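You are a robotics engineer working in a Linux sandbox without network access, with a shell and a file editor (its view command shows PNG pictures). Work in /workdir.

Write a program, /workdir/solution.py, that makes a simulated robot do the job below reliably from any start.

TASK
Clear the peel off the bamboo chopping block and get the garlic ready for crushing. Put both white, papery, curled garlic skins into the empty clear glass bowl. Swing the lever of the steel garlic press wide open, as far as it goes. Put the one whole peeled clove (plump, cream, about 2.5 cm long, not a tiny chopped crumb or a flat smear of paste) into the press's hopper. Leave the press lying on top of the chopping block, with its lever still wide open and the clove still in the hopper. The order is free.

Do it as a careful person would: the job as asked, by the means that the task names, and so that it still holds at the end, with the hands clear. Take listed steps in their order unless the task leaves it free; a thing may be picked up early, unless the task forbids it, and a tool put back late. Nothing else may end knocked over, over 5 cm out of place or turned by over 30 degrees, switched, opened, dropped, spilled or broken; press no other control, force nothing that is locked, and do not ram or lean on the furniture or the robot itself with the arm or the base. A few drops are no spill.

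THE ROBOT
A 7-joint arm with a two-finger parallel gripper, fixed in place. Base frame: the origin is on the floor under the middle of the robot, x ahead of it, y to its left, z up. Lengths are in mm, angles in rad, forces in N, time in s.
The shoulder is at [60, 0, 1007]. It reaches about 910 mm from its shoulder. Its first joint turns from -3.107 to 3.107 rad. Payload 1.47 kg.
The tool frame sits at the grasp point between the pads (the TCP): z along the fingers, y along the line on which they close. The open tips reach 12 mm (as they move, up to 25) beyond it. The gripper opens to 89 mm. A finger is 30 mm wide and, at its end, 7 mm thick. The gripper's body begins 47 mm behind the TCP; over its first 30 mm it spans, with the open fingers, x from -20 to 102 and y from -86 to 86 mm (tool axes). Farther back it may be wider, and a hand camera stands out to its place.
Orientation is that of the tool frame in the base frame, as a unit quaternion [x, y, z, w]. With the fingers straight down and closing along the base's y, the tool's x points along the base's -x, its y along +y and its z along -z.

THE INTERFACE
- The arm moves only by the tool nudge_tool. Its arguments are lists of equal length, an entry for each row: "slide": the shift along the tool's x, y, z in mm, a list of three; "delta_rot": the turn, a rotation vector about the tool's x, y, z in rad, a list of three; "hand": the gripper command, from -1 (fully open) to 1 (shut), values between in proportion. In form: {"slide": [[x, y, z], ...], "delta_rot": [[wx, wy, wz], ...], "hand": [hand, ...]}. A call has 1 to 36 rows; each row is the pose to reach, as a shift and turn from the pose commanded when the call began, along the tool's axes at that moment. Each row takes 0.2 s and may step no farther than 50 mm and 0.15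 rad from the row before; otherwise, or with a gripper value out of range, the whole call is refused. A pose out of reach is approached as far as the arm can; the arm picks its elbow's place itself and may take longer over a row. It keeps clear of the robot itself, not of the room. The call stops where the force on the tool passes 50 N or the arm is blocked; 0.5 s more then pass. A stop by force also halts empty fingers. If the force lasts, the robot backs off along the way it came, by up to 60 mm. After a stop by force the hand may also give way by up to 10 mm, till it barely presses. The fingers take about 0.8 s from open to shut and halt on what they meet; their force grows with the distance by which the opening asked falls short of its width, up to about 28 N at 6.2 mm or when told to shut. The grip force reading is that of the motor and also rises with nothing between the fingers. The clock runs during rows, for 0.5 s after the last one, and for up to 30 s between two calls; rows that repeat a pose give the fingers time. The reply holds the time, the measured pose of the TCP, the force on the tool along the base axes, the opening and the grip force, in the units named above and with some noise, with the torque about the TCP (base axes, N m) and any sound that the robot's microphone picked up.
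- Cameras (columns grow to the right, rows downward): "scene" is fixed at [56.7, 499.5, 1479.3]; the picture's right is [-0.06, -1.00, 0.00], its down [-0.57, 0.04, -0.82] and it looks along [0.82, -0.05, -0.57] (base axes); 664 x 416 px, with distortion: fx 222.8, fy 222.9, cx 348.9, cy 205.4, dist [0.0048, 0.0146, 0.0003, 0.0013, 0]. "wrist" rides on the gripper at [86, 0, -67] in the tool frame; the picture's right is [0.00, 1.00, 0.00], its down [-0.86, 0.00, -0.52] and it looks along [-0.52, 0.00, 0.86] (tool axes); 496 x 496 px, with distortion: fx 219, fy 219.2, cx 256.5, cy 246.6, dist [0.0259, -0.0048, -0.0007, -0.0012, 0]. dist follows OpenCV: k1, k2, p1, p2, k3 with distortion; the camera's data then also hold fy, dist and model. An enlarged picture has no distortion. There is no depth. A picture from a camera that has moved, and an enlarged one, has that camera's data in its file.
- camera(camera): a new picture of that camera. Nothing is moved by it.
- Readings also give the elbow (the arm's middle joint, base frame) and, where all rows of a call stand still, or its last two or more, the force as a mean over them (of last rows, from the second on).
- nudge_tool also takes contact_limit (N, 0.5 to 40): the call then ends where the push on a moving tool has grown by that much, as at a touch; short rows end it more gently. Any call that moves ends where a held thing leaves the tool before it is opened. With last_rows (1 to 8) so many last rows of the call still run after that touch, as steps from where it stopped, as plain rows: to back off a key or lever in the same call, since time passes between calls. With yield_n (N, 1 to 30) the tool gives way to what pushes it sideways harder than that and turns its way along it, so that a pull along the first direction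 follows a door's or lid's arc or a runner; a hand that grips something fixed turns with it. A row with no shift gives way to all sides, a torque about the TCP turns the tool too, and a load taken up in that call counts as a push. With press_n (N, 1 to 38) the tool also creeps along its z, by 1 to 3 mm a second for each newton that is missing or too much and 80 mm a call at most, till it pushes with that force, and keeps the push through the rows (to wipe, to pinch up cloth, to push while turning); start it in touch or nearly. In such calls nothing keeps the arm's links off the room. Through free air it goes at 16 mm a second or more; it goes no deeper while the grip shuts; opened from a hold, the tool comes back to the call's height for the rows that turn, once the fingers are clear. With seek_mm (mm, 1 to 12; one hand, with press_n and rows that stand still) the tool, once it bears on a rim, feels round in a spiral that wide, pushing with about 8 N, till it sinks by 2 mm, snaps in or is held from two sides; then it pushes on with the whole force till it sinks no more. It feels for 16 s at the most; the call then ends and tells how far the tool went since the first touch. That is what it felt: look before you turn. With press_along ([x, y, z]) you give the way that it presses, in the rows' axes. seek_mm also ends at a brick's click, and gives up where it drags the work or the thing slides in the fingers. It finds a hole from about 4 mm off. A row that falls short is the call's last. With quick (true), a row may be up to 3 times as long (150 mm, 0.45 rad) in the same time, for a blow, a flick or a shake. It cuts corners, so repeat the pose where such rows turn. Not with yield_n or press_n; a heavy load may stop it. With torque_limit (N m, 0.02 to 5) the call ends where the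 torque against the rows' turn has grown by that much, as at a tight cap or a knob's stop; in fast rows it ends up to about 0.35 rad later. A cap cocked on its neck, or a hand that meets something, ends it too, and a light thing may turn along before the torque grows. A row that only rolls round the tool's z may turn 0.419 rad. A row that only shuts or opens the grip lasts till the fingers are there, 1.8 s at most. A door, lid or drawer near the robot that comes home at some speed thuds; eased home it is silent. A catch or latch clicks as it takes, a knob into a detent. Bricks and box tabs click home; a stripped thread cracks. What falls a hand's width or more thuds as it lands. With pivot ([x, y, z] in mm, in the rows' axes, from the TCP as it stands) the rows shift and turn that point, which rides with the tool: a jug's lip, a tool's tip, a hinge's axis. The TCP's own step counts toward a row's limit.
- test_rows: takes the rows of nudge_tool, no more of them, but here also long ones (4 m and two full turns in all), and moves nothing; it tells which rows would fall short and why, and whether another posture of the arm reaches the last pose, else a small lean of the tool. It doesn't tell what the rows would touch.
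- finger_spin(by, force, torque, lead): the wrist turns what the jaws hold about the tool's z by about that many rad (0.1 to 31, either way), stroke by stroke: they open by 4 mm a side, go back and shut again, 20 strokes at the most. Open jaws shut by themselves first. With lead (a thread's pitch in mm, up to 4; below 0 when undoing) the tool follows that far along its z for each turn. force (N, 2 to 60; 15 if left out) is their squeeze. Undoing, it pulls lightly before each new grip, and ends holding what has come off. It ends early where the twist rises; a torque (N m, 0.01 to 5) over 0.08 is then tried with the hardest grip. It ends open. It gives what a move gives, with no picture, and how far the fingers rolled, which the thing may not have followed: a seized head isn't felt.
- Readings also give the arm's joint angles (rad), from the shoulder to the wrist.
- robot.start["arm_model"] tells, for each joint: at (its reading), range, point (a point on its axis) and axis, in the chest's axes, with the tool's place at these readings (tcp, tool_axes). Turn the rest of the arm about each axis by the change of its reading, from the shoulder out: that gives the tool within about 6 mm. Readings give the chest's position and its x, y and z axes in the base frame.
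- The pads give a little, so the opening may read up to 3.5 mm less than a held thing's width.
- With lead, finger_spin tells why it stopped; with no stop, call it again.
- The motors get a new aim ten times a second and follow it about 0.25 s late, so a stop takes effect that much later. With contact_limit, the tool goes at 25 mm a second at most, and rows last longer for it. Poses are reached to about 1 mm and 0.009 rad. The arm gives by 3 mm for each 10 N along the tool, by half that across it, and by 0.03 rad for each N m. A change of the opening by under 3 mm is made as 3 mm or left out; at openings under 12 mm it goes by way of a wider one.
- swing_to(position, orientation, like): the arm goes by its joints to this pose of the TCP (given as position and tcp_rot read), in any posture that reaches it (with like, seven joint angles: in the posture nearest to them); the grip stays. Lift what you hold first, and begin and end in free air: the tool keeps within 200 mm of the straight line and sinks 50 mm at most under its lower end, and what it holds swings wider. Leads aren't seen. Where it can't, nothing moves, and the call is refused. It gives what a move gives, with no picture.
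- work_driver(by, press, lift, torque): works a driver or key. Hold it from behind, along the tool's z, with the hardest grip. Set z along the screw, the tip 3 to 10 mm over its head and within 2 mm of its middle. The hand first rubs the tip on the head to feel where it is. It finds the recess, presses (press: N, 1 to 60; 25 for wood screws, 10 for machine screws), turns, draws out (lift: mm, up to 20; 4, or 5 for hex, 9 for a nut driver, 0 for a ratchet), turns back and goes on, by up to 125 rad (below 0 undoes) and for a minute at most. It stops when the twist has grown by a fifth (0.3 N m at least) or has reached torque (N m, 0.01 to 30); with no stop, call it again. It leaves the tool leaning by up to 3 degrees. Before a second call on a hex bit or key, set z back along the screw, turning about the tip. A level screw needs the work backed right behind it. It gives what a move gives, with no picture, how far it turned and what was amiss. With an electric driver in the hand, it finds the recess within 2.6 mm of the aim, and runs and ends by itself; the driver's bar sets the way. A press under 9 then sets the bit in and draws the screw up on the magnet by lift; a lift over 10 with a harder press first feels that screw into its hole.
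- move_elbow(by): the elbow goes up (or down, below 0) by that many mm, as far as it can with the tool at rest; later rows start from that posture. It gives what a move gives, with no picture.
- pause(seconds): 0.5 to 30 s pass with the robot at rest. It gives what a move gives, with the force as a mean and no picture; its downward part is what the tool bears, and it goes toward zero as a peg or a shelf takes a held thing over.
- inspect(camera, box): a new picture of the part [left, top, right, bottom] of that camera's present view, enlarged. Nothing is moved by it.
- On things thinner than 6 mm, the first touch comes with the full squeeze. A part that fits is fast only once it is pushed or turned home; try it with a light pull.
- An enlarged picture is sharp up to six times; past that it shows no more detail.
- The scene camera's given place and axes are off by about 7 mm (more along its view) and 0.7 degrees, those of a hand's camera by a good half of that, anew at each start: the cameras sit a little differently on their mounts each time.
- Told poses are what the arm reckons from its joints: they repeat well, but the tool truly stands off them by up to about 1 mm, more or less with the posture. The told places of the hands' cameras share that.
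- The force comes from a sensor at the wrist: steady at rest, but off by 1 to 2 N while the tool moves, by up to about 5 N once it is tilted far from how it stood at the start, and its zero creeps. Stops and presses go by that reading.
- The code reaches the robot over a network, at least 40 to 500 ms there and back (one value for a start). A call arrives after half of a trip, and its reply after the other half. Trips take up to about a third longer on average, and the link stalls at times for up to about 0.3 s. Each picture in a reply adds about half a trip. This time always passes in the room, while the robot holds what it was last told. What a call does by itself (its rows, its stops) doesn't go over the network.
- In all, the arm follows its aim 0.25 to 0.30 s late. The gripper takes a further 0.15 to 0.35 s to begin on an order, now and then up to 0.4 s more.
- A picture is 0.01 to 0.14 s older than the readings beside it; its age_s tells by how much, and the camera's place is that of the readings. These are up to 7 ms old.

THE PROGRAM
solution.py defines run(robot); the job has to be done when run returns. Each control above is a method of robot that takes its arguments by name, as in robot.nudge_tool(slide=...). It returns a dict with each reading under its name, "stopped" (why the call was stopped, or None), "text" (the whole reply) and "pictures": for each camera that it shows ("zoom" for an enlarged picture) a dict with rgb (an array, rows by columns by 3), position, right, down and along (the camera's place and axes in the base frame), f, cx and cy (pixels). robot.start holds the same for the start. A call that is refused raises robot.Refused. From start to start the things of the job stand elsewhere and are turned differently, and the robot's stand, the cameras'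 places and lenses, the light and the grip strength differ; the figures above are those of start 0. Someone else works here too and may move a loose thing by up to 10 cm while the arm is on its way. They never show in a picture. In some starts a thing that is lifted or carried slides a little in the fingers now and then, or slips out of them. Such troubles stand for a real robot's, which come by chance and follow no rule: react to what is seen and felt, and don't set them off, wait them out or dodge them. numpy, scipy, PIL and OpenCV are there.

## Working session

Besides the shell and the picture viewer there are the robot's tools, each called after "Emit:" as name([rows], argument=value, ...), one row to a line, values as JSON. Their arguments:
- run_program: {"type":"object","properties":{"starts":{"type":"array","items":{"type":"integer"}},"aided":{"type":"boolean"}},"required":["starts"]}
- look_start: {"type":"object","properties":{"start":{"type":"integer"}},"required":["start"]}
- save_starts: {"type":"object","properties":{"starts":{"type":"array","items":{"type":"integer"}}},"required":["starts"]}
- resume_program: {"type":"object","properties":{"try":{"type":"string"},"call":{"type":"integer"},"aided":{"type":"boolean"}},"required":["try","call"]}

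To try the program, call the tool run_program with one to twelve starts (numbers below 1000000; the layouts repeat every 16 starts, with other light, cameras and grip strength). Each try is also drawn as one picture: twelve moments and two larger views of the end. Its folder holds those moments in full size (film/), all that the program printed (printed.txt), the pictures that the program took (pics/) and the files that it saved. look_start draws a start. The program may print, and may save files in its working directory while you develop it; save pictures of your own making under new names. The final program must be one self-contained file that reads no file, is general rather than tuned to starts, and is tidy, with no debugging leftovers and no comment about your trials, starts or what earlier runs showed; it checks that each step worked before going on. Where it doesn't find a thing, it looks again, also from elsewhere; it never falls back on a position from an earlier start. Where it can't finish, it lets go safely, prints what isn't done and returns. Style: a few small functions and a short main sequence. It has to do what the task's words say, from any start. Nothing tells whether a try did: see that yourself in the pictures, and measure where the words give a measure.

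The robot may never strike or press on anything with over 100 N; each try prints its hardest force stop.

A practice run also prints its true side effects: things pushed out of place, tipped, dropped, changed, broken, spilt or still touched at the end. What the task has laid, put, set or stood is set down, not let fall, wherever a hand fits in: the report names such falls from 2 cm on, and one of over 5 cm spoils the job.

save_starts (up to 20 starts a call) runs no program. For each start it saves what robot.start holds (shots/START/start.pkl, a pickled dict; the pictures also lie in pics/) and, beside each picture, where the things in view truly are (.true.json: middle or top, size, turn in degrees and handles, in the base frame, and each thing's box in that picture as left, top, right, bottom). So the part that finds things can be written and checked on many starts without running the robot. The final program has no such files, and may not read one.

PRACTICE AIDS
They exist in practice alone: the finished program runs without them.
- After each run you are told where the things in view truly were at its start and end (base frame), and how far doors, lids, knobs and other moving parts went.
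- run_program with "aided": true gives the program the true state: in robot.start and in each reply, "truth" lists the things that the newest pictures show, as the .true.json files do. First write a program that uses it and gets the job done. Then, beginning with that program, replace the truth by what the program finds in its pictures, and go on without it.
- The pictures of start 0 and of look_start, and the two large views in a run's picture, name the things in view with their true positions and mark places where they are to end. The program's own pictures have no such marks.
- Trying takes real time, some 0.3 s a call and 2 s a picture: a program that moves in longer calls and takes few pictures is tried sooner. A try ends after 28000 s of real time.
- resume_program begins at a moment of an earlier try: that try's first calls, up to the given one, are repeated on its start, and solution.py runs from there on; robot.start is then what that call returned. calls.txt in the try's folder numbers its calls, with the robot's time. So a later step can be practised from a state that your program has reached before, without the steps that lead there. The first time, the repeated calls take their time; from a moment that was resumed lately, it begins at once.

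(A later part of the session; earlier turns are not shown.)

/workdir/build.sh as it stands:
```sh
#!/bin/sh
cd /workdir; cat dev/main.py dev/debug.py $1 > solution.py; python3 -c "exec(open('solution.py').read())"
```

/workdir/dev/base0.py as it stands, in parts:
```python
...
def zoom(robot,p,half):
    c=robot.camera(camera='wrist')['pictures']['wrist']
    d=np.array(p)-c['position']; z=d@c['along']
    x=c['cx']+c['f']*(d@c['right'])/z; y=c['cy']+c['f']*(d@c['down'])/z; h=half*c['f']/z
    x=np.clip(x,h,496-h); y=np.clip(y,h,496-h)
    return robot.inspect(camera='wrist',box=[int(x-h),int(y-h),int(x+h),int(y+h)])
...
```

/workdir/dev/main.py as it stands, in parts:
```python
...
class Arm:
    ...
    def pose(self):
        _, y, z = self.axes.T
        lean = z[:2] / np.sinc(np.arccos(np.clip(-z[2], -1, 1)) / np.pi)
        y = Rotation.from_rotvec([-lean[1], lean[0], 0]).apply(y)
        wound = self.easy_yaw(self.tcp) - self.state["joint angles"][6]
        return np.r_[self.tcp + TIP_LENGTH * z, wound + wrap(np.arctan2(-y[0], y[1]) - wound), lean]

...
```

View /workdir/runs/056_start3026/film.png

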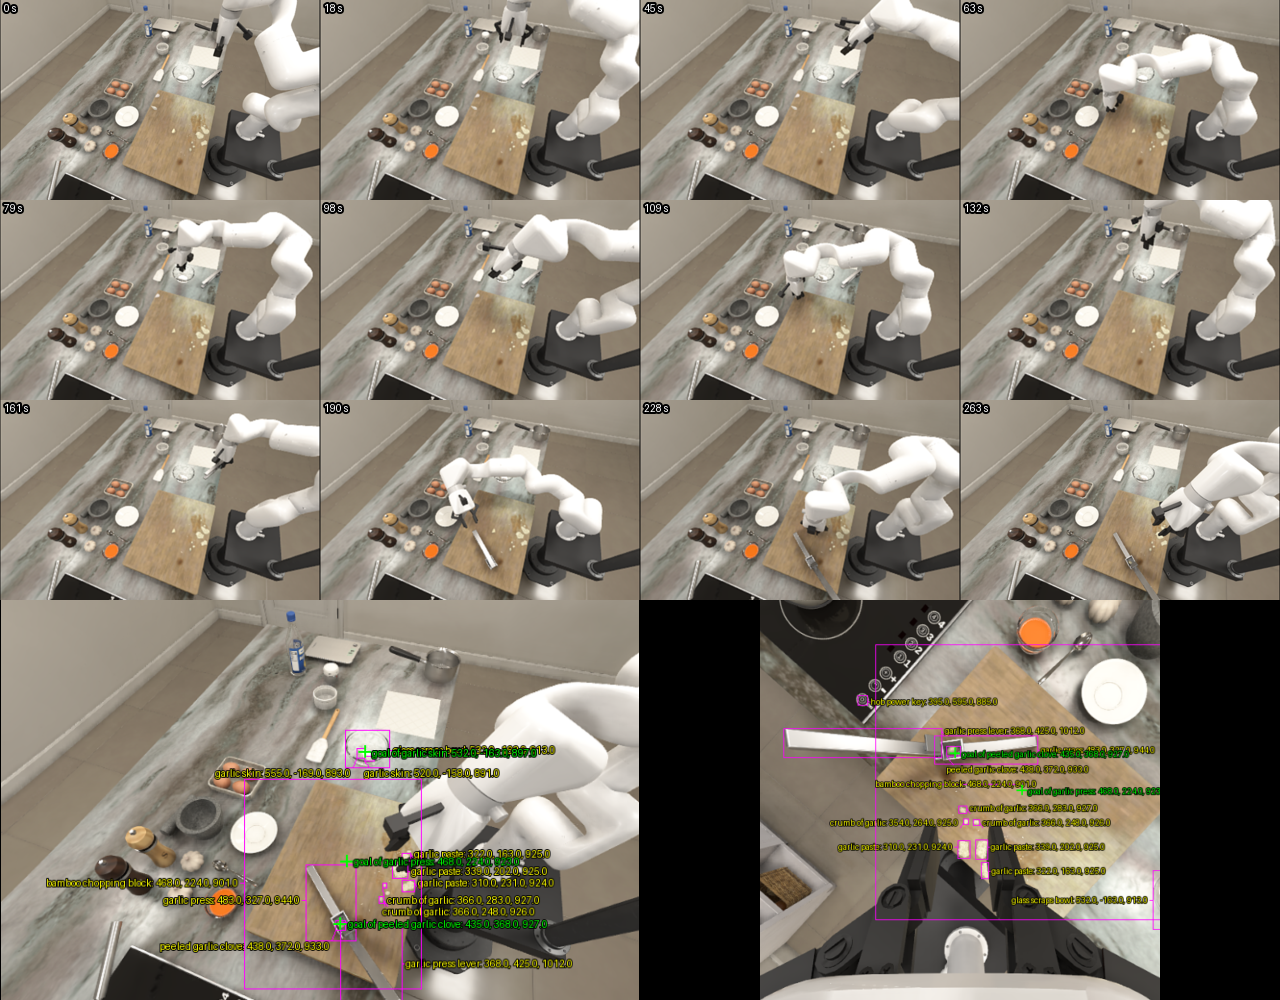

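```bash
cd /workdir && cat > tmp/f7.py <<'EOF'

_nudge = Arm.nudge
def nudge(self, slides, turns, **limits):
    _nudge(self, slides, turns, **limits)
    f = np.array(self.state['ft_force'])
    if np.linalg.norm(f) > 12 or (self.state['stopped'] and 'as much as' not in self.state['stopped']):
        names = [x.name for x in traceback.extract_stack()[:-1] if x.name != 'g']
        print('      FORCE', f, names[-4:], len(slides), self.state['opening'], self.pose.round(2), self.state['stopped'])
Arm.nudge = nudge
EOF
./build.sh tmp/f7.py; sed -n 76,149p runs/056_start3026/calls.txt | awk '{printf "%s:%s:%s  ", $1,$2,substr($4,1,2)}'
```

```text
76:121.3:nu  77:121.5:in  78:124.2:nu  79:127.5:nu  80:128.4:nu  81:130.2:nu  82:132.3:nu  83:134.2:sw  84:135.3:nu  85:135.5:in  86:135.8:in  87:143.6:nu  88:143.8:in  89:151.1:sw  90:153.0:nu  91:153.2:in  92:154.6:nu  93:157.1:nu  94:158.8:nu  95:160.7:nu  96:167.9:nu  97:169.9:nu  98:172.3:nu  99:174.0:nu  100:176.0:nu  101:179.5:sw  102:180.6:nu  103:180.8:in  104:187.6:sw  105:189.6:nu  106:189.8:in  107:193.7:nu  108:195.7:nu  109:202.0:nu  110:203.9:nu  111:205.2:nu  112:206.5:nu  113:209.3:sw  114:210.4:nu  115:210.6:in  116:214.4:in  117:216.6:sw  118:217.7:nu  119:217.9:in  120:220.4:sw  121:222.4:nu  122:222.6:in  123:223.9:nu  124:225.3:nu  125:227.9:nu  126:228.9:nu  127:230.4:nu  128:231.7:nu  129:233.1:nu  130:234.4:nu  131:235.9:nu  132:237.2:nu  133:238.8:nu  134:239.7:nu  135:242.2:nu  136:242.4:in  137:245.4:nu  138:246.4:nu  139:247.4:nu  140:249.1:nu  141:250.6:nu  142:252.3:nu  143:253.7:nu  144:255.2:nu  145:257.8:sw  146:258.9:nu  147:259.1:in  148:262.6:in  
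```

Emit:
run_program(starts=[3026], aided=true)

```text
start 3026: the program ran to its end; ended at 290 s after 162 calls; force stops 0; side effects: none; picture: runs/057_start3026/film.png
truly, at the start (base frame, mm): garlic skin middle [627.0, 50.0, 929.0], turned -98.0 degrees; glass scraps bowl middle [532.0, -163.0, 913.0], turned 114.0 degrees; garlic skin middle [613.0, 132.0, 931.0], turned -180.0 degrees; garlic press lever middle [351.0, -219.0, 916.0], turned to -0.0 degrees (shut 0.0, open 140.0); peeled garlic clove middle [467.0, 224.0, 930.0], turned -90.0 degrees; garlic press hopper top [325.0, -270.0, 885.0], turned 62.0 degrees; garlic press middle [354.0, -214.0, 901.0], turned 62.0 degrees; chopping block top top [468.0, 224.0, 923.0], turned -90.0 degrees; crumb of garlic middle [352.0, 118.0, 925.0], turned -90.0 degrees; crumb of garlic middle [328.0, 143.0, 925.0], turned -90.0 degrees; garlic paste middle [322.0, 163.0, 925.0]; garlic paste middle [339.0, 202.0, 925.0]; kitchen paper sheet middle [440.0, -430.0, 880.0], its own corners [[329.0, -326.0, 880.0], [341.0, -545.0, 880.0], [551.0, -534.0, 880.0], [539.0, -315.0, 880.0]], 100% lying open
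truly, at the end (base frame, mm): garlic skin middle [514.0, -157.0, 891.0], turned -160.0 degrees; glass scraps bowl middle [532.0, -163.0, 913.0], turned 114.0 degrees; garlic skin middle [546.0, -168.0, 893.0], turned 170.0 degrees; garlic press lever middle [426.0, 376.0, 1012.0], turned to 140.0 degrees (shut 0.0, open 140.0); peeled garlic clove middle [492.0, 314.0, 935.0], turned -8.0 degrees; garlic press hopper top [493.0, 317.0, 927.0], turned -41.0 degrees; garlic press middle [540.0, 276.0, 944.0], turned -41.0 degrees; chopping block top top [468.0, 224.0, 923.0], turned -90.0 degrees; crumb of garlic middle [366.0, 248.0, 926.0], turned -90.0 degrees; crumb of garlic middle [366.0, 283.0, 927.0], turned -90.0 degrees; garlic paste middle [339.0, 202.0, 925.0]; garlic paste middle [310.0, 231.0, 924.0]; garlic paste middle [322.0, 163.0, 925.0]; crumb of garlic middle [328.0, 143.0, 925.0], turned -90.0 degrees; bamboo chopping block middle [468.0, 224.0, 901.0], turned -90.0 degrees; saucer middle [745.0, 215.0, 890.0], turned -90.0 degrees
truly, parts that move: garlic press lever turns from 0 (shut) to 140 (open) degrees: -0 at the start, -0 to 140 on the way, 140 at the end; top utensil unit drawer slides from 0 (shut) to 475 (open) mm: 0 at the start, 0 to 0 on the way, 0 at the end; back left zone key slides from 0 (shut) to 2 (open) mm: -0 at the start, -0 to -0 on the way, -0 at the end; minus key slides from 0 (shut) to 2 (open) mm: -0 at the start, -0 to -0 on the way, -0 at the end; hob power key slides from 0 (shut) to 2 (open) mm: -0 at the start, -0 to -0 on the way, -0 at the end; plus key slides from 0 (shut) to 2 (open) mm: -0 at the start, -0 to -0 on the way, -0 at the end; front right zone key slides from 0 (shut) to 2 (open) mm: -0 at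 the start, -0 to -0 on the way, -0 at the end
Setback: the press is no longer where it was.
Done: both skins in the bowl, the press on the block, the lever wide open, the clove in the hopper.
end 286s, 35 pictures, elbow (1092.0, 345.1) q [1.6 1.2 1.8 2.5 1.3 2.2 2.2] swings 26 101s
```

```bash
cd /workdir && cp dev/main.py solution.py; grep -v "   bit " runs/057_start3026/log.txt | cut -c1-330
```

```text
block [468.25 223.75 923.87  -0.  ] score 0.48 mount [ 2.507 -1.396  4.849  0.001  0.002 -0.003] [[468.0, 224.0, 923.0]]
   bowl [ 532. -163.  881.] 0.87 [ 0.2 -0.2]
   bowl [ 532. -164.  881.] 0.87 [ 0.2 -0.5]
   in bowl 0 true 0
[52s #34] straddle
   lower -1.2 [612.8 131.3 922.7] lean 0.2 q7 0.3 open 32.8 0.1
   pinch 10.5 13.7 23.6 z 923.3
[76s #48] lay_in_bowl
      ~garlic skin now (545.0, -168.0, 965.0) [(168.0, 0)]
   there? True 0.72 [-0.5   2.25  0.    0.  ] [-0.2  1.8]
   lower -0.8 [ 544.4 -167.3  885.1] lean 0.3 q7 -0.052 open 13.7 9.1
      ~garlic skin now (545.0, -167.0, 893.0) [(169.0, 0)]
   bowl [ 532. -164.  881.] 0.87 [ 0.2 -0.5]
   in bowl 1 true 1
[99s #63] straddle
   lower -1.0 [630.2  51.4 922.9] lean 0.1 q7 -0.716 open 33.3 0.1
   pinch 13.6 19.9 14.2 z 923.4
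[121s #76] lay_in_bowl
      ~garlic skin now (519.0, -158.0, 962.0) [(-179.0, 1)]
   there? True 0.72 [0.5  0.25 0.   0.04] [ 0.8 -0.2]
      STOP row 3: the held thing left the tool; the commande [ 520. -160.  931.] 13.7 0.0
      FORCE [ 0.3 -0.3  0.1] ['clear_skins', 'lay_in_bowl', 'lower', 'follow'] 15 13.7 [ 519.95 -159.71  906.      2.82    0.     -0.  ] stopped in row 3: the held thing left the tool; the commanded pose is now the measured one
   lower 20.1 [ 519.9 -159.7  906. ] lean 0.1 q7 -0.03 open 13.7 0.0
      ~garlic skin now (514.0, -157.0, 891.0) [(-160.0, 0)]
   bowl [ 532. -163.  881.] 0.87 [ 0.2 -0.2]
   in bowl 2 true 2
      REFUSED swing_to it found no way there; nothing moved
   press [ 313.37 -291.05  880.87    1.09] 0.6 0.38 lie 0 0 lever 0 loaded False err [1.  0.2] 0.2deg true lever -0.0 tilt 0
[145s #90] move_press [418.64 383.87 923.87   5.57]
   there? True 0.36 [-1.    0.25  0.   -0.01] err [0.8 1.1] -0.2deg true lever -0.0 tilt 0
   lower 0.1 [442.6 363.9 930. ] lean 0.2 q7 1.047 open 33.9 26.0
      ~garlic press now (485.0, 327.0, 944.0) [(-41.0, 0)]
   press [418.64 384.83 923.87   5.57] 0.66 0.57 lie 0 0 lever 0 loaded False err [0.6 0.3] 0.1deg true lever -0.0 tilt 0
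[183s #105] swing_lever
      ~garlic press now (537.0, 278.0, 944.0) [(-41.0, 0)]
   there? False 0.09 [ 1.75 -7.    0.    0.02] err [-65.6  -1.2] 1.0deg true lever -0.0 tilt 0
Setback: the press is no longer where it was.
   press [473.53 333.63 923.87   5.57] 0.65 0.54 lie 0 0 lever 0 loaded False err [0.6 0. ] -0.1deg true lever -0.0 tilt 0
[206s #116] swing_lever
   there? True 0.5 [ 0.25  1.75  0.   -0.01] err [-0.3  1.2] -0.8deg true lever -0.0 tilt 0
   press [473.45 333.5  923.87   5.57] 0.71 0.39 lie 0 0 lever 140 loaded False err [-0.1 -0.6] 0.3deg true lever 140.0 tilt 0
[237s #129] load_clove
[245s #132] straddle
   lower -1.2 [468.7 224.5 922.7] lean 0.1 q7 2.054 open 33.3 0.1
   pinch 13.6 17.1 8.8 z 924.7
      ~peeled garlic clove now (475.0, 267.0, 968.0) [(-42.0, 1)]
   there? True 0.73 [-1.   -0.75  0.    0.01] err [-0.4 -1.5] 1.0deg true lever 140.0 tilt 0
   lower 0.2 [493.2 315.7 953.1] lean 0.1 q7 1.354 open 17.1 8.3
      ~peeled garlic clove now (492.0, 314.0, 935.0) [(-8.0, 0)]
   press [473.86 333.9  923.87   5.57] 0.71 0.41 lie 0 0 lever 140 loaded True err [-0.  -0.1] 0.2deg true lever 140.0 tilt 0
Done: both skins in the bowl, the press on the block, the lever wide open, the clove in the hopper.
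end 286s, 35 pictures, elbow (1092.0, 345.1) q [1.6 1.2 1.8 2.5 1.3 2.2 2.2] swings 26 101s
```

```bash
cd /workdir && cat > solution.py <<'EOF'
def run(robot):
    print({k: v for k, v in robot.start.items() if k in ("time_s", "stopped", "position", "ft_force", "opening", "gripper_force")})
EOF
tail -3 runs/056_start3026/calls.txt; ls runs/056_start3026; cat runs/056_start3026/printed.txt
```

```text
146 258.9 s nudge_tool
147 259.1 s inspect
148 262.6 s inspect
calls.txt
film
film.png
pics
printed.txt
solution.py
Done: both skins in the bowl, the press on the block, the lever wide open, the clove in the hopper.
```

Emit:
resume_program(try="056_start3026", call=47)

```text
start 3026: the program ran to its end; ended at 73 s after 0 calls; force stops 0; side effects: chopping block is still touched; garlic skin is still touched; garlic press lever was not taken as far as it goes; picture: runs/058_start3026/film.png
truly, at the start (base frame, mm): garlic skin middle [627.0, 50.0, 929.0], turned -98.0 degrees; glass scraps bowl middle [532.0, -163.0, 913.0], turned 114.0 degrees; garlic skin middle [613.0, 132.0, 931.0], turned -180.0 degrees; garlic press lever middle [351.0, -219.0, 916.0], turned to -0.0 degrees (shut 0.0, open 140.0); peeled garlic clove middle [467.0, 224.0, 930.0], turned -90.0 degrees; garlic press hopper top [325.0, -270.0, 885.0], turned 62.0 degrees; garlic press middle [354.0, -214.0, 901.0], turned 62.0 degrees; chopping block top top [468.0, 224.0, 923.0], turned -90.0 degrees; crumb of garlic middle [352.0, 118.0, 925.0], turned -90.0 degrees; crumb of garlic middle [328.0, 143.0, 925.0], turned -90.0 degrees; garlic paste middle [322.0, 163.0, 925.0]; garlic paste middle [339.0, 202.0, 925.0]; kitchen paper sheet middle [440.0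, -430.0, 880.0], its own corners [[329.0, -326.0, 880.0], [341.0, -545.0, 880.0], [551.0, -534.0, 880.0], [539.0, -315.0, 880.0]], 100% lying open
truly, at the end (base frame, mm): garlic skin middle [627.0, 50.0, 929.0], turned -98.0 degrees; glass scraps bowl middle [532.0, -163.0, 913.0], turned 114.0 degrees; garlic skin middle [613.0, 130.0, 932.0], turned -176.0 degrees; garlic press lever middle [351.0, -219.0, 916.0], turned to -0.0 degrees (shut 0.0, open 140.0); peeled garlic clove middle [467.0, 224.0, 930.0], turned -90.0 degrees; garlic press middle [354.0, -214.0, 901.0], turned 62.0 degrees; chopping block top top [468.0, 224.0, 923.0], turned -90.0 degrees; saucer middle [745.0, 215.0, 890.0], turned -90.0 degrees; bamboo chopping block middle [468.0, 224.0, 901.0], turned -90.0 degrees; egg middle [854.0, 95.0, 904.0], turned -102.0 degrees; egg middle [854.0, 42.0, 904.0], turned -100.0 degrees; teaspoon middle [740.0, 335.0, 887.0], turned -6.0 degrees; crumb of garlic middle [366.0, 248.0, 926.0], turned -90.0 degrees; garlic paste middle [339.0, 202.0, 925.0]; egg dish middle [885.0, 60.0, 894.0], turned -90.0 degrees; crumb of garlic middle [365.0, 283.0, 927.0], turned -90.0 degrees
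truly, parts that move: garlic press lever turns from 0 (shut) to 140 (open) degrees: -0 at the start, -0 to -0 on the way, -0 at the end
{'stopped': None, 'time_s': 72.9, 'position': [612.4, 129.6, 948.3], 'ft_force': [-0.8, -1.3, 5.3], 'opening': 15.1, 'gripper_force': 11.6}
```

Emit:
resume_program(try="056_start3026", call=112)

```text
start 3026: the program ran to its end; ended at 204 s after 0 calls; force stops 1, the hardest at 50 N; side effects: none; picture: runs/059_start3026/film.png
truly, at the start (base frame, mm): garlic skin middle [627.0, 50.0, 929.0], turned -98.0 degrees; glass scraps bowl middle [532.0, -163.0, 913.0], turned 114.0 degrees; garlic skin middle [613.0, 132.0, 931.0], turned -180.0 degrees; garlic press lever middle [351.0, -219.0, 916.0], turned to -0.0 degrees (shut 0.0, open 140.0); peeled garlic clove middle [467.0, 224.0, 930.0], turned -90.0 degrees; garlic press hopper top [325.0, -270.0, 885.0], turned 62.0 degrees; garlic press middle [354.0, -214.0, 901.0], turned 62.0 degrees; chopping block top top [468.0, 224.0, 923.0], turned -90.0 degrees; crumb of garlic middle [352.0, 118.0, 925.0], turned -90.0 degrees; crumb of garlic middle [328.0, 143.0, 925.0], turned -90.0 degrees; garlic paste middle [322.0, 163.0, 925.0]; garlic paste middle [339.0, 202.0, 925.0]; kitchen paper sheet middle [440.0, -430.0, 880.0], its own corners [[329.0, -326.0, 880.0], [341.0, -545.0, 880.0], [551.0, -534.0, 880.0], [539.0, -315.0, 880.0]], 100% lying open
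truly, at the end (base frame, mm): garlic skin middle [520.0, -158.0, 891.0], turned 180.0 degrees; glass scraps bowl middle [532.0, -163.0, 913.0], turned 114.0 degrees; garlic skin middle [555.0, -169.0, 893.0], turned 146.0 degrees; garlic press lever middle [368.0, 425.0, 1012.0], turned to 140.0 degrees (shut 0.0, open 140.0); peeled garlic clove middle [467.0, 224.0, 930.0], turned -90.0 degrees; garlic press hopper top [435.0, 368.0, 927.0], turned -40.0 degrees; garlic press middle [483.0, 327.0, 944.0], turned -40.0 degrees; chopping block top top [468.0, 224.0, 923.0], turned -90.0 degrees; crumb of garlic middle [366.0, 283.0, 927.0], turned -90.0 degrees; crumb of garlic middle [354.0, 264.0, 925.0], turned -90.0 degrees; crumb of garlic middle [366.0, 248.0, 926.0], turned -90.0 degrees; garlic paste middle [310.0, 231.0, 924.0]; garlic paste middle [339.0, 202.0, 925.0]; garlic paste middle [322.0, 163.0, 925.0]; bamboo chopping block middle [468.0, 224.0, 901.0], turned -90.0 degrees; crumb of garlic middle [328.0, 143.0, 925.0], turned -90.0 degrees
truly, parts that move: garlic press lever turns from 0 (shut) to 140 (open) degrees: -0 at the start, -0 to 140 on the way, 140 at the end; back left zone key slides from 0 (shut) to 2 (open) mm: -0 at the start, -0 to -0 on the way, -0 at the end
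{'stopped': None, 'time_s': 203.6, 'position': [267.2, 510.5, 1150.3], 'ft_force': [0.6, -0.1, 0.8], 'opening': 45.1, 'gripper_force': 0.0}
```

Emit:
resume_program(try="056_start3026", call=109)

```text
start 3026: the program ran to its end; ended at 198 s after 0 calls; force stops 1, the hardest at 50 N; side effects: garlic press lever is still touched; picture: runs/060_start3026/film.png
truly, at the start (base frame, mm): garlic skin middle [627.0, 50.0, 929.0], turned -98.0 degrees; glass scraps bowl middle [532.0, -163.0, 913.0], turned 114.0 degrees; garlic skin middle [613.0, 132.0, 931.0], turned -180.0 degrees; garlic press lever middle [351.0, -219.0, 916.0], turned to -0.0 degrees (shut 0.0, open 140.0); peeled garlic clove middle [467.0, 224.0, 930.0], turned -90.0 degrees; garlic press hopper top [325.0, -270.0, 885.0], turned 62.0 degrees; garlic press middle [354.0, -214.0, 901.0], turned 62.0 degrees; chopping block top top [468.0, 224.0, 923.0], turned -90.0 degrees; crumb of garlic middle [352.0, 118.0, 925.0], turned -90.0 degrees; crumb of garlic middle [328.0, 143.0, 925.0], turned -90.0 degrees; garlic paste middle [322.0, 163.0, 925.0]; garlic paste middle [339.0, 202.0, 925.0]; kitchen paper sheet middle [440.0, -430.0, 880.0], its own corners [[329.0, -326.0, 880.0], [341.0, -545.0, 880.0], [551.0, -534.0, 880.0], [539.0, -315.0, 880.0]], 100% lying open
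truly, at the end (base frame, mm): garlic skin middle [520.0, -158.0, 891.0], turned 180.0 degrees; glass scraps bowl middle [532.0, -163.0, 913.0], turned 114.0 degrees; garlic skin middle [555.0, -169.0, 893.0], turned 146.0 degrees; garlic press lever middle [368.0, 425.0, 1011.0], turned to 140.0 degrees (shut 0.0, open 140.0); peeled garlic clove middle [467.0, 224.0, 930.0], turned -90.0 degrees; garlic press hopper top [435.0, 368.0, 928.0], turned -41.0 degrees; garlic press middle [483.0, 327.0, 944.0], turned -41.0 degrees; chopping block top top [468.0, 224.0, 923.0], turned -90.0 degrees; crumb of garlic middle [366.0, 283.0, 927.0], turned -90.0 degrees; crumb of garlic middle [354.0, 264.0, 925.0], turned -90.0 degrees; crumb of garlic middle [366.0, 248.0, 926.0], turned -90.0 degrees; garlic paste middle [310.0, 231.0, 924.0]; garlic paste middle [339.0, 202.0, 925.0]; bamboo chopping block middle [468.0, 224.0, 901.0], turned -90.0 degrees; garlic paste middle [322.0, 163.0, 925.0]; back left zone key middle [623.0, 595.0, 885.0], slid to -0.0 (shut 0.0, open 2.0)
truly, parts that move: garlic press lever turns from 0 (shut) to 140 (open) degrees: -0 at the start, -0 to 140 on the way, 140 at the end; back left zone key slides from 0 (shut) to 2 (open) mm: -0 at the start, -0 to -0 on the way, -0 at the end
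{'stopped': None, 'time_s': 197.6, 'position': [321.5, 464.6, 1042.6], 'ft_force': [0.0, 0.8, 3.3], 'opening': 20.7, 'gripper_force': 26.1}
```

Emit:
resume_program(try="056_start3026", call=75)

```text
start 3026: the program ran to its end; ended at 118 s after 0 calls; force stops 0; side effects: garlic skin is still touched; garlic press lever was not taken as far as it goes; picture: runs/061_start3026/film.png
truly, at the start (base frame, mm): garlic skin middle [627.0, 50.0, 929.0], turned -98.0 degrees; glass scraps bowl middle [532.0, -163.0, 913.0], turned 114.0 degrees; garlic skin middle [613.0, 132.0, 931.0], turned -180.0 degrees; garlic press lever middle [351.0, -219.0, 916.0], turned to -0.0 degrees (shut 0.0, open 140.0); peeled garlic clove middle [467.0, 224.0, 930.0], turned -90.0 degrees; garlic press hopper top [325.0, -270.0, 885.0], turned 62.0 degrees; garlic press middle [354.0, -214.0, 901.0], turned 62.0 degrees; chopping block top top [468.0, 224.0, 923.0], turned -90.0 degrees; crumb of garlic middle [352.0, 118.0, 925.0], turned -90.0 degrees; crumb of garlic middle [328.0, 143.0, 925.0], turned -90.0 degrees; garlic paste middle [322.0, 163.0, 925.0]; garlic paste middle [339.0, 202.0, 925.0]; kitchen paper sheet middle [440.0, -430.0, 880.0], its own corners [[329.0, -326.0, 880.0], [341.0, -545.0, 880.0], [551.0, -534.0, 880.0], [539.0, -315.0, 880.0]], 100% lying open
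truly, at the end (base frame, mm): garlic skin middle [627.0, 49.0, 960.0], turned -96.0 degrees; glass scraps bowl middle [532.0, -163.0, 913.0], turned 114.0 degrees; garlic skin middle [546.0, -167.0, 893.0], turned 170.0 degrees; garlic press lever middle [351.0, -219.0, 916.0], turned to -0.0 degrees (shut 0.0, open 140.0); peeled garlic clove middle [467.0, 224.0, 930.0], turned -90.0 degrees; garlic press hopper top [325.0, -270.0, 885.0], turned 62.0 degrees; garlic press middle [354.0, -214.0, 901.0], turned 62.0 degrees; chopping block top top [468.0, 224.0, 923.0], turned -90.0 degrees; saucer middle [745.0, 215.0, 890.0], turned -90.0 degrees; egg middle [854.0, 42.0, 904.0], turned -100.0 degrees; egg middle [854.0, 95.0, 904.0], turned -102.0 degrees; bamboo chopping block middle [468.0, 224.0, 901.0], turned -90.0 degrees; silicone spatula middle [695.0, -220.0, 886.0], turned 91.0 degrees; egg dish middle [885.0, 60.0, 894.0], turned -90.0 degrees; egg middle [920.0, 41.0, 904.0], turned -103.0 degrees; egg middle [921.0, 95.0, 904.0], turned -103.0 degrees
truly, parts that move: garlic press lever turns from 0 (shut) to 140 (open) degrees: -0 at the start, -0 to -0 on the way, -0 at the end
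{'stopped': None, 'time_s': 117.6, 'position': [629.0, 50.9, 978.4], 'ft_force': [0.0, 0.0, 0.1], 'opening': 19.9, 'gripper_force': 11.2}
```

Emit:
resume_program(try="056_start3026", call=81)

```text
start 3026: the program ran to its end; ended at 130 s after 0 calls; force stops 1, the hardest at 50 N; side effects: garlic press lever was not taken as far as it goes; picture: runs/062_start3026/film.png
truly, at the start (base frame, mm): garlic skin middle [627.0, 50.0, 929.0], turned -98.0 degrees; glass scraps bowl middle [532.0, -163.0, 913.0], turned 114.0 degrees; garlic skin middle [613.0, 132.0, 931.0], turned -180.0 degrees; garlic press lever middle [351.0, -219.0, 916.0], turned to -0.0 degrees (shut 0.0, open 140.0); peeled garlic clove middle [467.0, 224.0, 930.0], turned -90.0 degrees; garlic press hopper top [325.0, -270.0, 885.0], turned 62.0 degrees; garlic press middle [354.0, -214.0, 901.0], turned 62.0 degrees; chopping block top top [468.0, 224.0, 923.0], turned -90.0 degrees; crumb of garlic middle [352.0, 118.0, 925.0], turned -90.0 degrees; crumb of garlic middle [328.0, 143.0, 925.0], turned -90.0 degrees; garlic paste middle [322.0, 163.0, 925.0]; garlic paste middle [339.0, 202.0, 925.0]; kitchen paper sheet middle [440.0, -430.0, 880.0], its own corners [[329.0, -326.0, 880.0], [341.0, -545.0, 880.0], [551.0, -534.0, 880.0], [539.0, -315.0, 880.0]], 100% lying open
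truly, at the end (base frame, mm): garlic skin middle [520.0, -158.0, 891.0], turned 180.0 degrees; glass scraps bowl middle [532.0, -163.0, 913.0], turned 114.0 degrees; garlic skin middle [555.0, -169.0, 893.0], turned 146.0 degrees; garlic press lever middle [351.0, -219.0, 916.0], turned to -0.0 degrees (shut 0.0, open 140.0); peeled garlic clove middle [467.0, 224.0, 930.0], turned -90.0 degrees; garlic press hopper top [325.0, -270.0, 885.0], turned 62.0 degrees; garlic press middle [354.0, -214.0, 901.0], turned 62.0 degrees; chopping block top top [468.0, 224.0, 923.0], turned -90.0 degrees; silicone spatula middle [695.0, -220.0, 886.0], turned 91.0 degrees; kitchen paper sheet middle [440.0, -430.0, 880.0], its own corners [[329.0, -326.0, 880.0], [341.0, -545.0, 880.0], [551.0, -534.0, 880.0], [539.0, -315.0, 880.0]], 100% lying open; ramekin middle [760.0, -385.0, 903.0], turned -90.0 degrees; garlic paste middle [322.0, 163.0, 925.0]; bamboo chopping block middle [468.0, 224.0, 901.0], turned -90.0 degrees; egg middle [854.0, 42.0, 904.0], turned -100.0 degrees; garlic paste middle [339.0, 202.0, 925.0]; egg middle [854.0, 95.0, 904.0], turned -102.0 degrees
truly, parts that move: garlic press lever turns from 0 (shut) to 140 (open) degrees: -0 at the start, -0 to -0 on the way, -0 at the end
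{'stopped': None, 'time_s': 130.2, 'position': [520.4, -160.1, 912.5], 'ft_force': [0.3, -0.2, 0.0], 'opening': 34.4, 'gripper_force': 0.0}
```

Emit:
resume_program(try="056_start3026", call=79)

```text
start 3026: the program ran to its end; ended at 128 s after 0 calls; force stops 1, the hardest at 50 N; side effects: garlic press lever was not taken as far as it goes; picture: runs/063_start3026/film.png
truly, at the start (base frame, mm): garlic skin middle [627.0, 50.0, 929.0], turned -98.0 degrees; glass scraps bowl middle [532.0, -163.0, 913.0], turned 114.0 degrees; garlic skin middle [613.0, 132.0, 931.0], turned -180.0 degrees; garlic press lever middle [351.0, -219.0, 916.0], turned to -0.0 degrees (shut 0.0, open 140.0); peeled garlic clove middle [467.0, 224.0, 930.0], turned -90.0 degrees; garlic press hopper top [325.0, -270.0, 885.0], turned 62.0 degrees; garlic press middle [354.0, -214.0, 901.0], turned 62.0 degrees; chopping block top top [468.0, 224.0, 923.0], turned -90.0 degrees; crumb of garlic middle [352.0, 118.0, 925.0], turned -90.0 degrees; crumb of garlic middle [328.0, 143.0, 925.0], turned -90.0 degrees; garlic paste middle [322.0, 163.0, 925.0]; garlic paste middle [339.0, 202.0, 925.0]; kitchen paper sheet middle [440.0, -430.0, 880.0], its own corners [[329.0, -326.0, 880.0], [341.0, -545.0, 880.0], [551.0, -534.0, 880.0], [539.0, -315.0, 880.0]], 100% lying open
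truly, at the end (base frame, mm): garlic skin middle [519.0, -157.0, 892.0], turned -178.0 degrees; glass scraps bowl middle [532.0, -163.0, 913.0], turned 114.0 degrees; garlic skin middle [555.0, -169.0, 893.0], turned 146.0 degrees; garlic press lever middle [351.0, -219.0, 916.0], turned to -0.0 degrees (shut 0.0, open 140.0); peeled garlic clove middle [467.0, 224.0, 930.0], turned -90.0 degrees; garlic press hopper top [325.0, -270.0, 885.0], turned 62.0 degrees; garlic press middle [354.0, -214.0, 901.0], turned 62.0 degrees; chopping block top top [468.0, 224.0, 923.0], turned -90.0 degrees; silicone spatula middle [695.0, -220.0, 886.0], turned 91.0 degrees; kitchen paper sheet middle [440.0, -430.0, 880.0], its own corners [[329.0, -326.0, 880.0], [341.0, -545.0, 880.0], [551.0, -534.0, 880.0], [539.0, -315.0, 880.0]], 100% lying open; ramekin middle [760.0, -385.0, 903.0], turned -90.0 degrees; garlic paste middle [322.0, 163.0, 925.0]; bamboo chopping block middle [468.0, 224.0, 901.0], turned -90.0 degrees; egg middle [854.0, 42.0, 904.0], turned -100.0 degrees; garlic paste middle [339.0, 202.0, 925.0]; egg middle [854.0, 95.0, 904.0], turned -102.0 degrees
truly, parts that move: garlic press lever turns from 0 (shut) to 140 (open) degrees: -0 at the start, -0 to -0 on the way, -0 at the end
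{'stopped': 'stopped in row 14: the force on the tool passed its limit at 50 N (the readings are from after the stop); the commanded pose is now the measured one', 'time_s': 127.5, 'position': [520.7, -159.6, 913.9], 'ft_force': [0.7, -0.3, 1.3], 'opening': 17.1, 'gripper_force': 0.0}
```

```bash
cd /workdir && cp dev/main.py solution.py; grep -h "STOP" runs/*/log.txt | sed 's/\[.*//; s/row [0-9]*//' | sort | uniq -c | sort -rn | head; grep -B4 -A3 "force on the tool" runs/0[3-5]*/log.txt | cut -c1-200 | head -80; ls runs/063_start3026 runs/063_start3026/pics runs/063_start3026/film
```

```text
    180    STOP : the force on the tool changed  
     72       STOP : the held thing left the tool; the commande 
     26    STOP : the force on the tool changed 
     22    STOP : the held thing left the tool;  
     11       STOP : the held thing left the tool; the command 
      8    STOP : the force on the tool passed i 
      6    STOP  
      1       STOP : the force on the tool passed its limit at  
runs/034_start2010/log.txt-   lower -1.4 [494.5 188.4 921.7] lean 0.4 q7 -1.248 open 33.2 0.4
runs/034_start2010/log.txt-      STOP row 3: the held thing left the tool; the commande [496. 189. 950.] 17.2 1.2
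runs/034_start2010/log.txt-   pinch 10.5 16.8 14.1 z 925.3
runs/034_start2010/log.txt-[147s #74] lay_in_bowl
runs/034_start2010/log.txt:      STOP row 2: the force on the tool passed its limit at  [497. 190. 956.] 10.4 0.2
runs/034_start2010/log.txt-Setback: what was carried slipped out.
runs/034_start2010/log.txt-      ~garlic skin now (500.0, 190.0, 929.0) [(118.0, 0)]
runs/034_start2010/log.txt-   bowl [ 558. -265.  880.] 0.87 [-1.5  0.2]
runs/063_start3026:
calls.txt
film
film.png
printed.txt
solution.py

runs/063_start3026/film:
00_116s.png
01_116s.png
02_116s.png
03_124s.png
04_124s.png
05_124s.png
06_124s.png
07_124s.png
08_124s.png
09_128s.png
10_128s.png
11_128s.pngls: cannot access 'runs/063_start3026/pics': No such file or directory
```

```bash
cd /workdir && python3 - <<'EOF'
import cv2,glob,numpy as np
g=sorted(glob.glob('runs/056_start3026/pics/*zoom.png'))
print([x[-12:-9] for x in g])
sel=[x for x in g if x[-12:-9] in ('059','060','061','066','067','077','078','079','086','087','088','089','090','091','092','093','094','095','096','097','098','099')]
import json
ims=[]
for f in g[8:20]:
    i=cv2.resize(cv2.imread(f),(390,390),interpolation=cv2.INTER_AREA); cv2.putText(i,f[-12:-9],(5,20),0,0.6,(0,0,255),2); ims.append(i)
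cv2.imwrite('tmp/m.png',np.vstack([np.hstack(ims[i:i+4]) for i in range(0,12,4)]))
EOF
```

```text
['019', '022', '026', '029', '033', '036', '037', '041', '045', '062', '073', '074', '078', '082', '095', '105', '106', '110', '114', '129', '133', '143', '144', '148', '151', '167', '179', '180']
```

View /workdir/tmp/m.png

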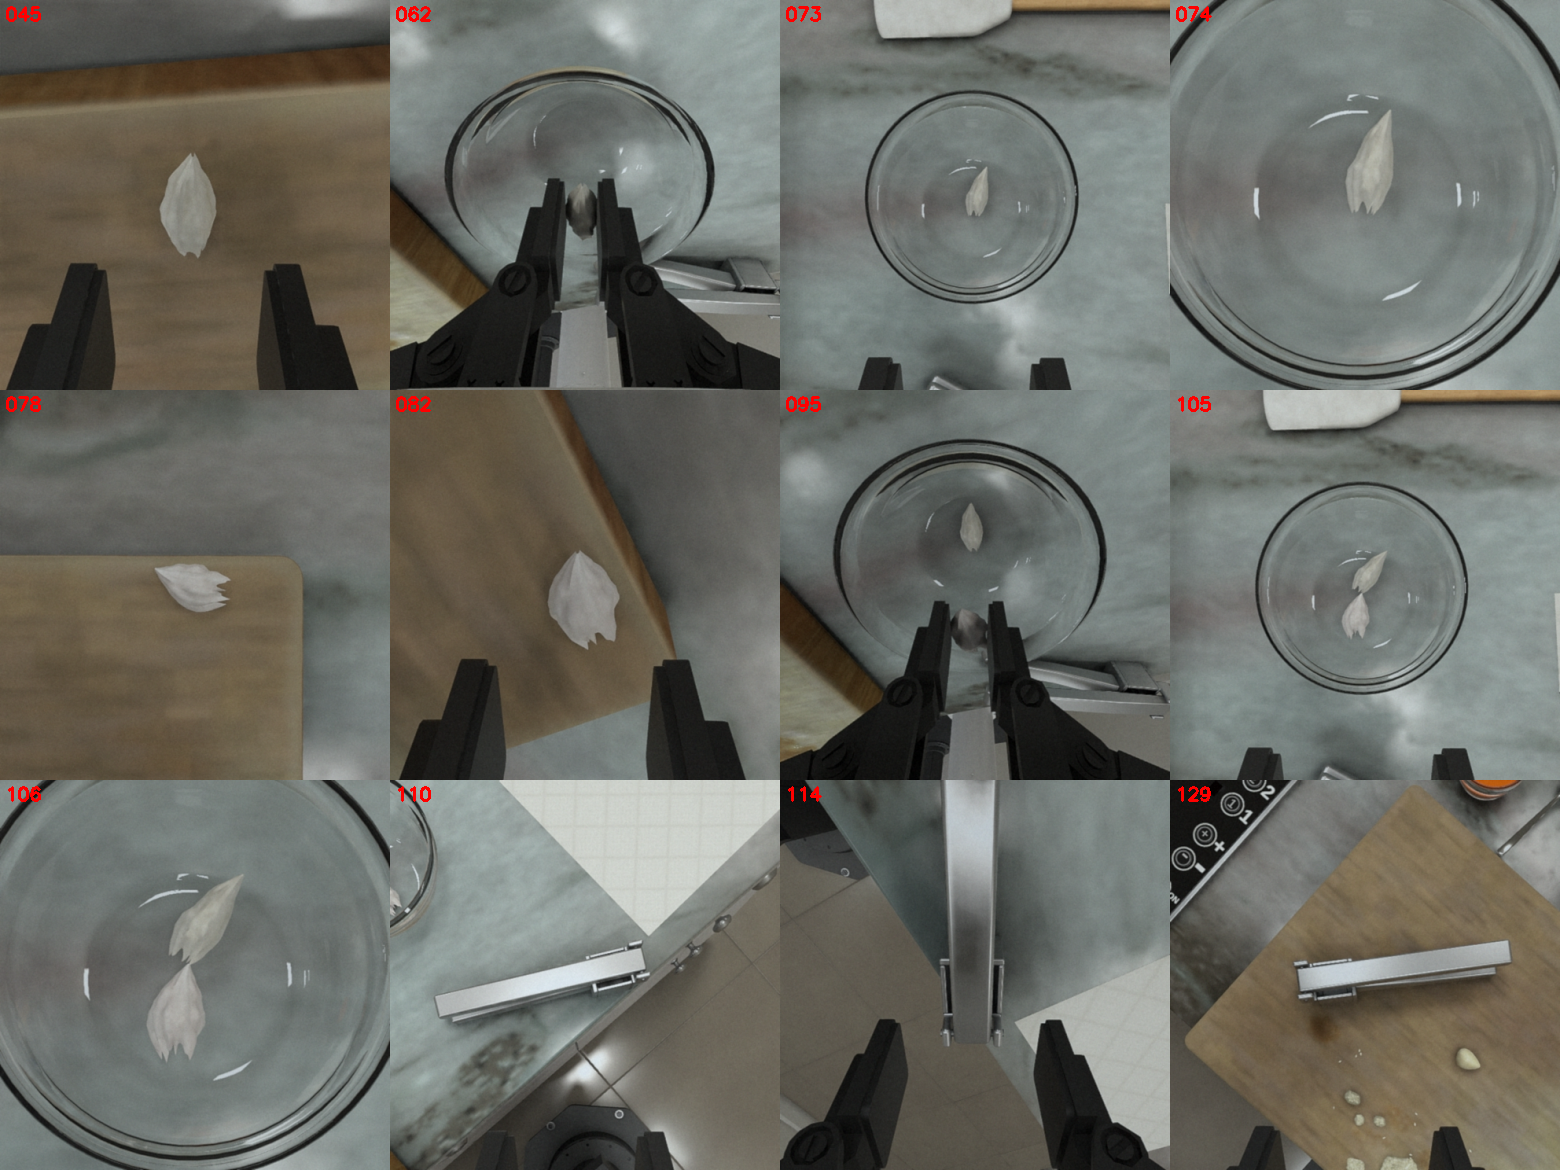

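```bash
cd /workdir && grep -B2 -A2 "force on the tool passed" runs/0[0-2]*/log.txt runs/0[0-2]*/printed.txt 2>/dev/null | cut -c1-190 | head -70; echo; grep -h -A6 "lay_in_bowl" runs/0[3-5]*/log.txt | grep "lower" | awk '{print int($2/3)*3}' | sort -n | uniq -c
```

```text
runs/011_start0/log.txt-   STOP row 9: the force on the tool changed  [ 0.  -0.3  9.6]
runs/011_start0/log.txt:   STOP row 2: the force on the tool passed i [ -0.7   0.1 -13.5]
runs/011_start0/log.txt-grip [35.0, 21.0, 13.0] [739. 218. 934.] [7. 2.] 6.9 [-0.6, -0.3, 5.3] 6.9 [738.0, 214.0, 929.0]
runs/011_start0/log.txt-MISSED [738.0, 214.0, 929.0]
--
runs/011_start2/log.txt-   STOP row 10: the force on the tool changed [0.5 0.4 5.4]
runs/011_start2/log.txt:   STOP row 1: the force on the tool passed i [ -0.9  -0.3 -14.1]
runs/011_start2/log.txt-grip [35.0, 21.0, 13.0] [629.  50. 933.] [ 0. -0.] 8.5 [0.9, 0.2, 6.0] 7.8 [626.0, 45.0, 929.0]
runs/011_start2/log.txt-MISSED [626.0, 45.0, 929.0]
--
runs/012_start2/log.txt-   STOP row 4: the force on the tool changed  [ 0.1  0.8 10. ]
runs/012_start2/log.txt-   STOP row 8: the force on the tool changed  [ 0.7 -0.1  4.3]
runs/012_start2/log.txt:   STOP row 3: the force on the tool passed i [ -0.3   1.8 -15.9]
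runs/012_start2/log.txt-RES (4, 8) z 923.3 923.2 928.4 F 0.8 5.4 11.5 o 13.3 8.5 13.9 FAIL [1. 1. 0.] 0 24.0
runs/012_start2/log.txt-   STOP row 8: the force on the tool changed  [0.7 0.  4.2]
--
runs/012_start2/log.txt-   STOP row 6: the force on the tool changed  [0.  0.5 4.7]
runs/012_start2/log.txt-   STOP row 8: the force on the tool changed  [0.1 0.4 4.3]
runs/012_start2/log.txt:   STOP row 2: the force on the tool passed i [  1.7  -0.9 -18.6]
runs/012_start2/log.txt-RES (2, 8) z 923.3 923.3 927.8 F 0.7 3.2 5.1 o 14.1 12.9 11.7 FAIL [ 2. -2.  1.] 4 32.0
runs/012_start2/log.txt-   STOP row 7: the force on the tool changed  [ 0.5 -0.4  4.5]
runs/012_start2/log.txt:   STOP row 2: the force on the tool passed i [  2.2   0.1 -17.6]
runs/012_start2/log.txt-RES (4, 8) z 923.5 923.4 929.6 F 0.6 5.6 8.0 o 11.8 11.5 9.6 FAIL [ 0. -2. -1.] 1 31.0
runs/012_start2/log.txt-   STOP row 7: the force on the tool changed  [0.9 0.3 4.2]
--
runs/013_start0/log.txt-   STOP row 6: the force on the tool changed  [ 0.4 -0.4  6.2]
runs/013_start0/log.txt-   STOP row 8: the force on the tool changed  [ 0.1 -0.2  6.6]
runs/013_start0/log.txt:   STOP row 2: the force on the tool passed i [  1.5   0.7 -15.8]
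runs/013_start0/log.txt-RES 1.5 [-0.  2.  3.] [5. 2.] z 925.6 928.2 F 1.8 5.7 [(18.1, 17.6, 1.7), (15.0, 15.5, 3.4), (11.9, 15.5, 12.1)] 10.8 FAIL [ 9. -4.  0.] 0
runs/013_start0/log.txt-   STOP row 6: the force on the tool changed  [-0.1  0.3  6.8]
runs/013_start0/log.txt:   STOP row 2: the force on the tool passed i [ -0.8   0.4 -20.1]
runs/013_start0/log.txt-RES 3 [ -2.  -1. -10.] [6. 2.] z 925.8 926.0 F 3.9 5.0 [(22.7, 23.7, 1.0), (19.6, 19.6, 1.0), (16.5, 18.1, 5.1)] 16.0 FAIL [0. 0. 0.] 0
runs/013_start0/log.txt-   STOP row 7: the force on the tool changed  [-0.1  0.   6.8]
--
runs/013_start0/log.txt-RES 1.5 [-1.  1. -6.] [6. 2.] z 925.8 926.5 F 2.1 3.9 [(19.1, 20.0, 1.1), (16.0, 17.2, 3.0), (12.9, 17.2, 15.0)] 14.0 FAIL [3. 2. 0.] 0
runs/013_start0/log.txt-   STOP row 7: the force on the tool changed  [ 0.5 -0.7  6.6]
runs/013_start0/log.txt:   STOP row 2: the force on the tool passed i [  0.7  -0.  -17.1]
runs/013_start0/log.txt-RES 3 [-2. -0. -8.] [6. 2.] z 925.6 927.2 F 3.9 6.1 [(19.0, 19.2, 1.3), (15.9, 17.2, 5.7), (12.8, 16.0, 12.0)] 11.2 FAIL [7. 1. 0.] 0
runs/013_start0/log.txt-   STOP row 7: the force on the tool changed  [-0.  -0.6  7.2]

    107 0
     20 3
     10 6
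      4 9
      2 12
      2 18
      2 27
      2 39
```

```bash
cd /workdir && python3 - <<'EOF'
import glob,re
import numpy as np
res={0:[],1:[]}
for f in sorted(glob.glob('runs/0[3-5]*/log.txt')):
    n=0; inlay=False; left=False
    for l in open(f):
        m=re.match(r'\s*in bowl (\d)',l)
        if m: n=int(m[1]); inlay=False
        if 'lay_in_bowl' in l: inlay=True; left=False; there=False
        if inlay and 'there?' in l: there=True
        if inlay and there and 'left the tool' in l: left=True
        m=re.match(r'\s*lower (\S+) \[(.*?)\] lean (\S+) q7 \S+ open (\S+) (\S+)',l)
        if m and inlay and n<2: res[n].append((float(m[1]),float(m[3]),float(m[5]),left))
for n,v in res.items():
    v=np.array(v); up=v[v[:,1]<3]
    print(n,len(up),'left tool',up[:,3].sum(),'no grip',(up[:,2]<2.5).sum(),np.percentile(up[:,0],[0,10,50,75,90,100]), up[up[:,3]>0][:,0])
EOF
```

```text
0 63 left tool 5.0 no grip 5 [-2.6  -1.48 -0.1   0.7   4.38 40.  ] [27.2  4.9 40.  27.6  7. ]
1 65 left tool 3.0 no grip 5 [-2.8  -1.22  0.7   4.   10.82 39.9 ] [ 5.2 39.9 18.4]
```

```bash
cd /workdir && cp dev/main.py solution.py && md5sum solution.py dev/main_056.py
```

```text
33493638d92e101e8a03ac749062956b  solution.py
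33493638d92e101e8a03ac749062956b  dev/main_056.py
```

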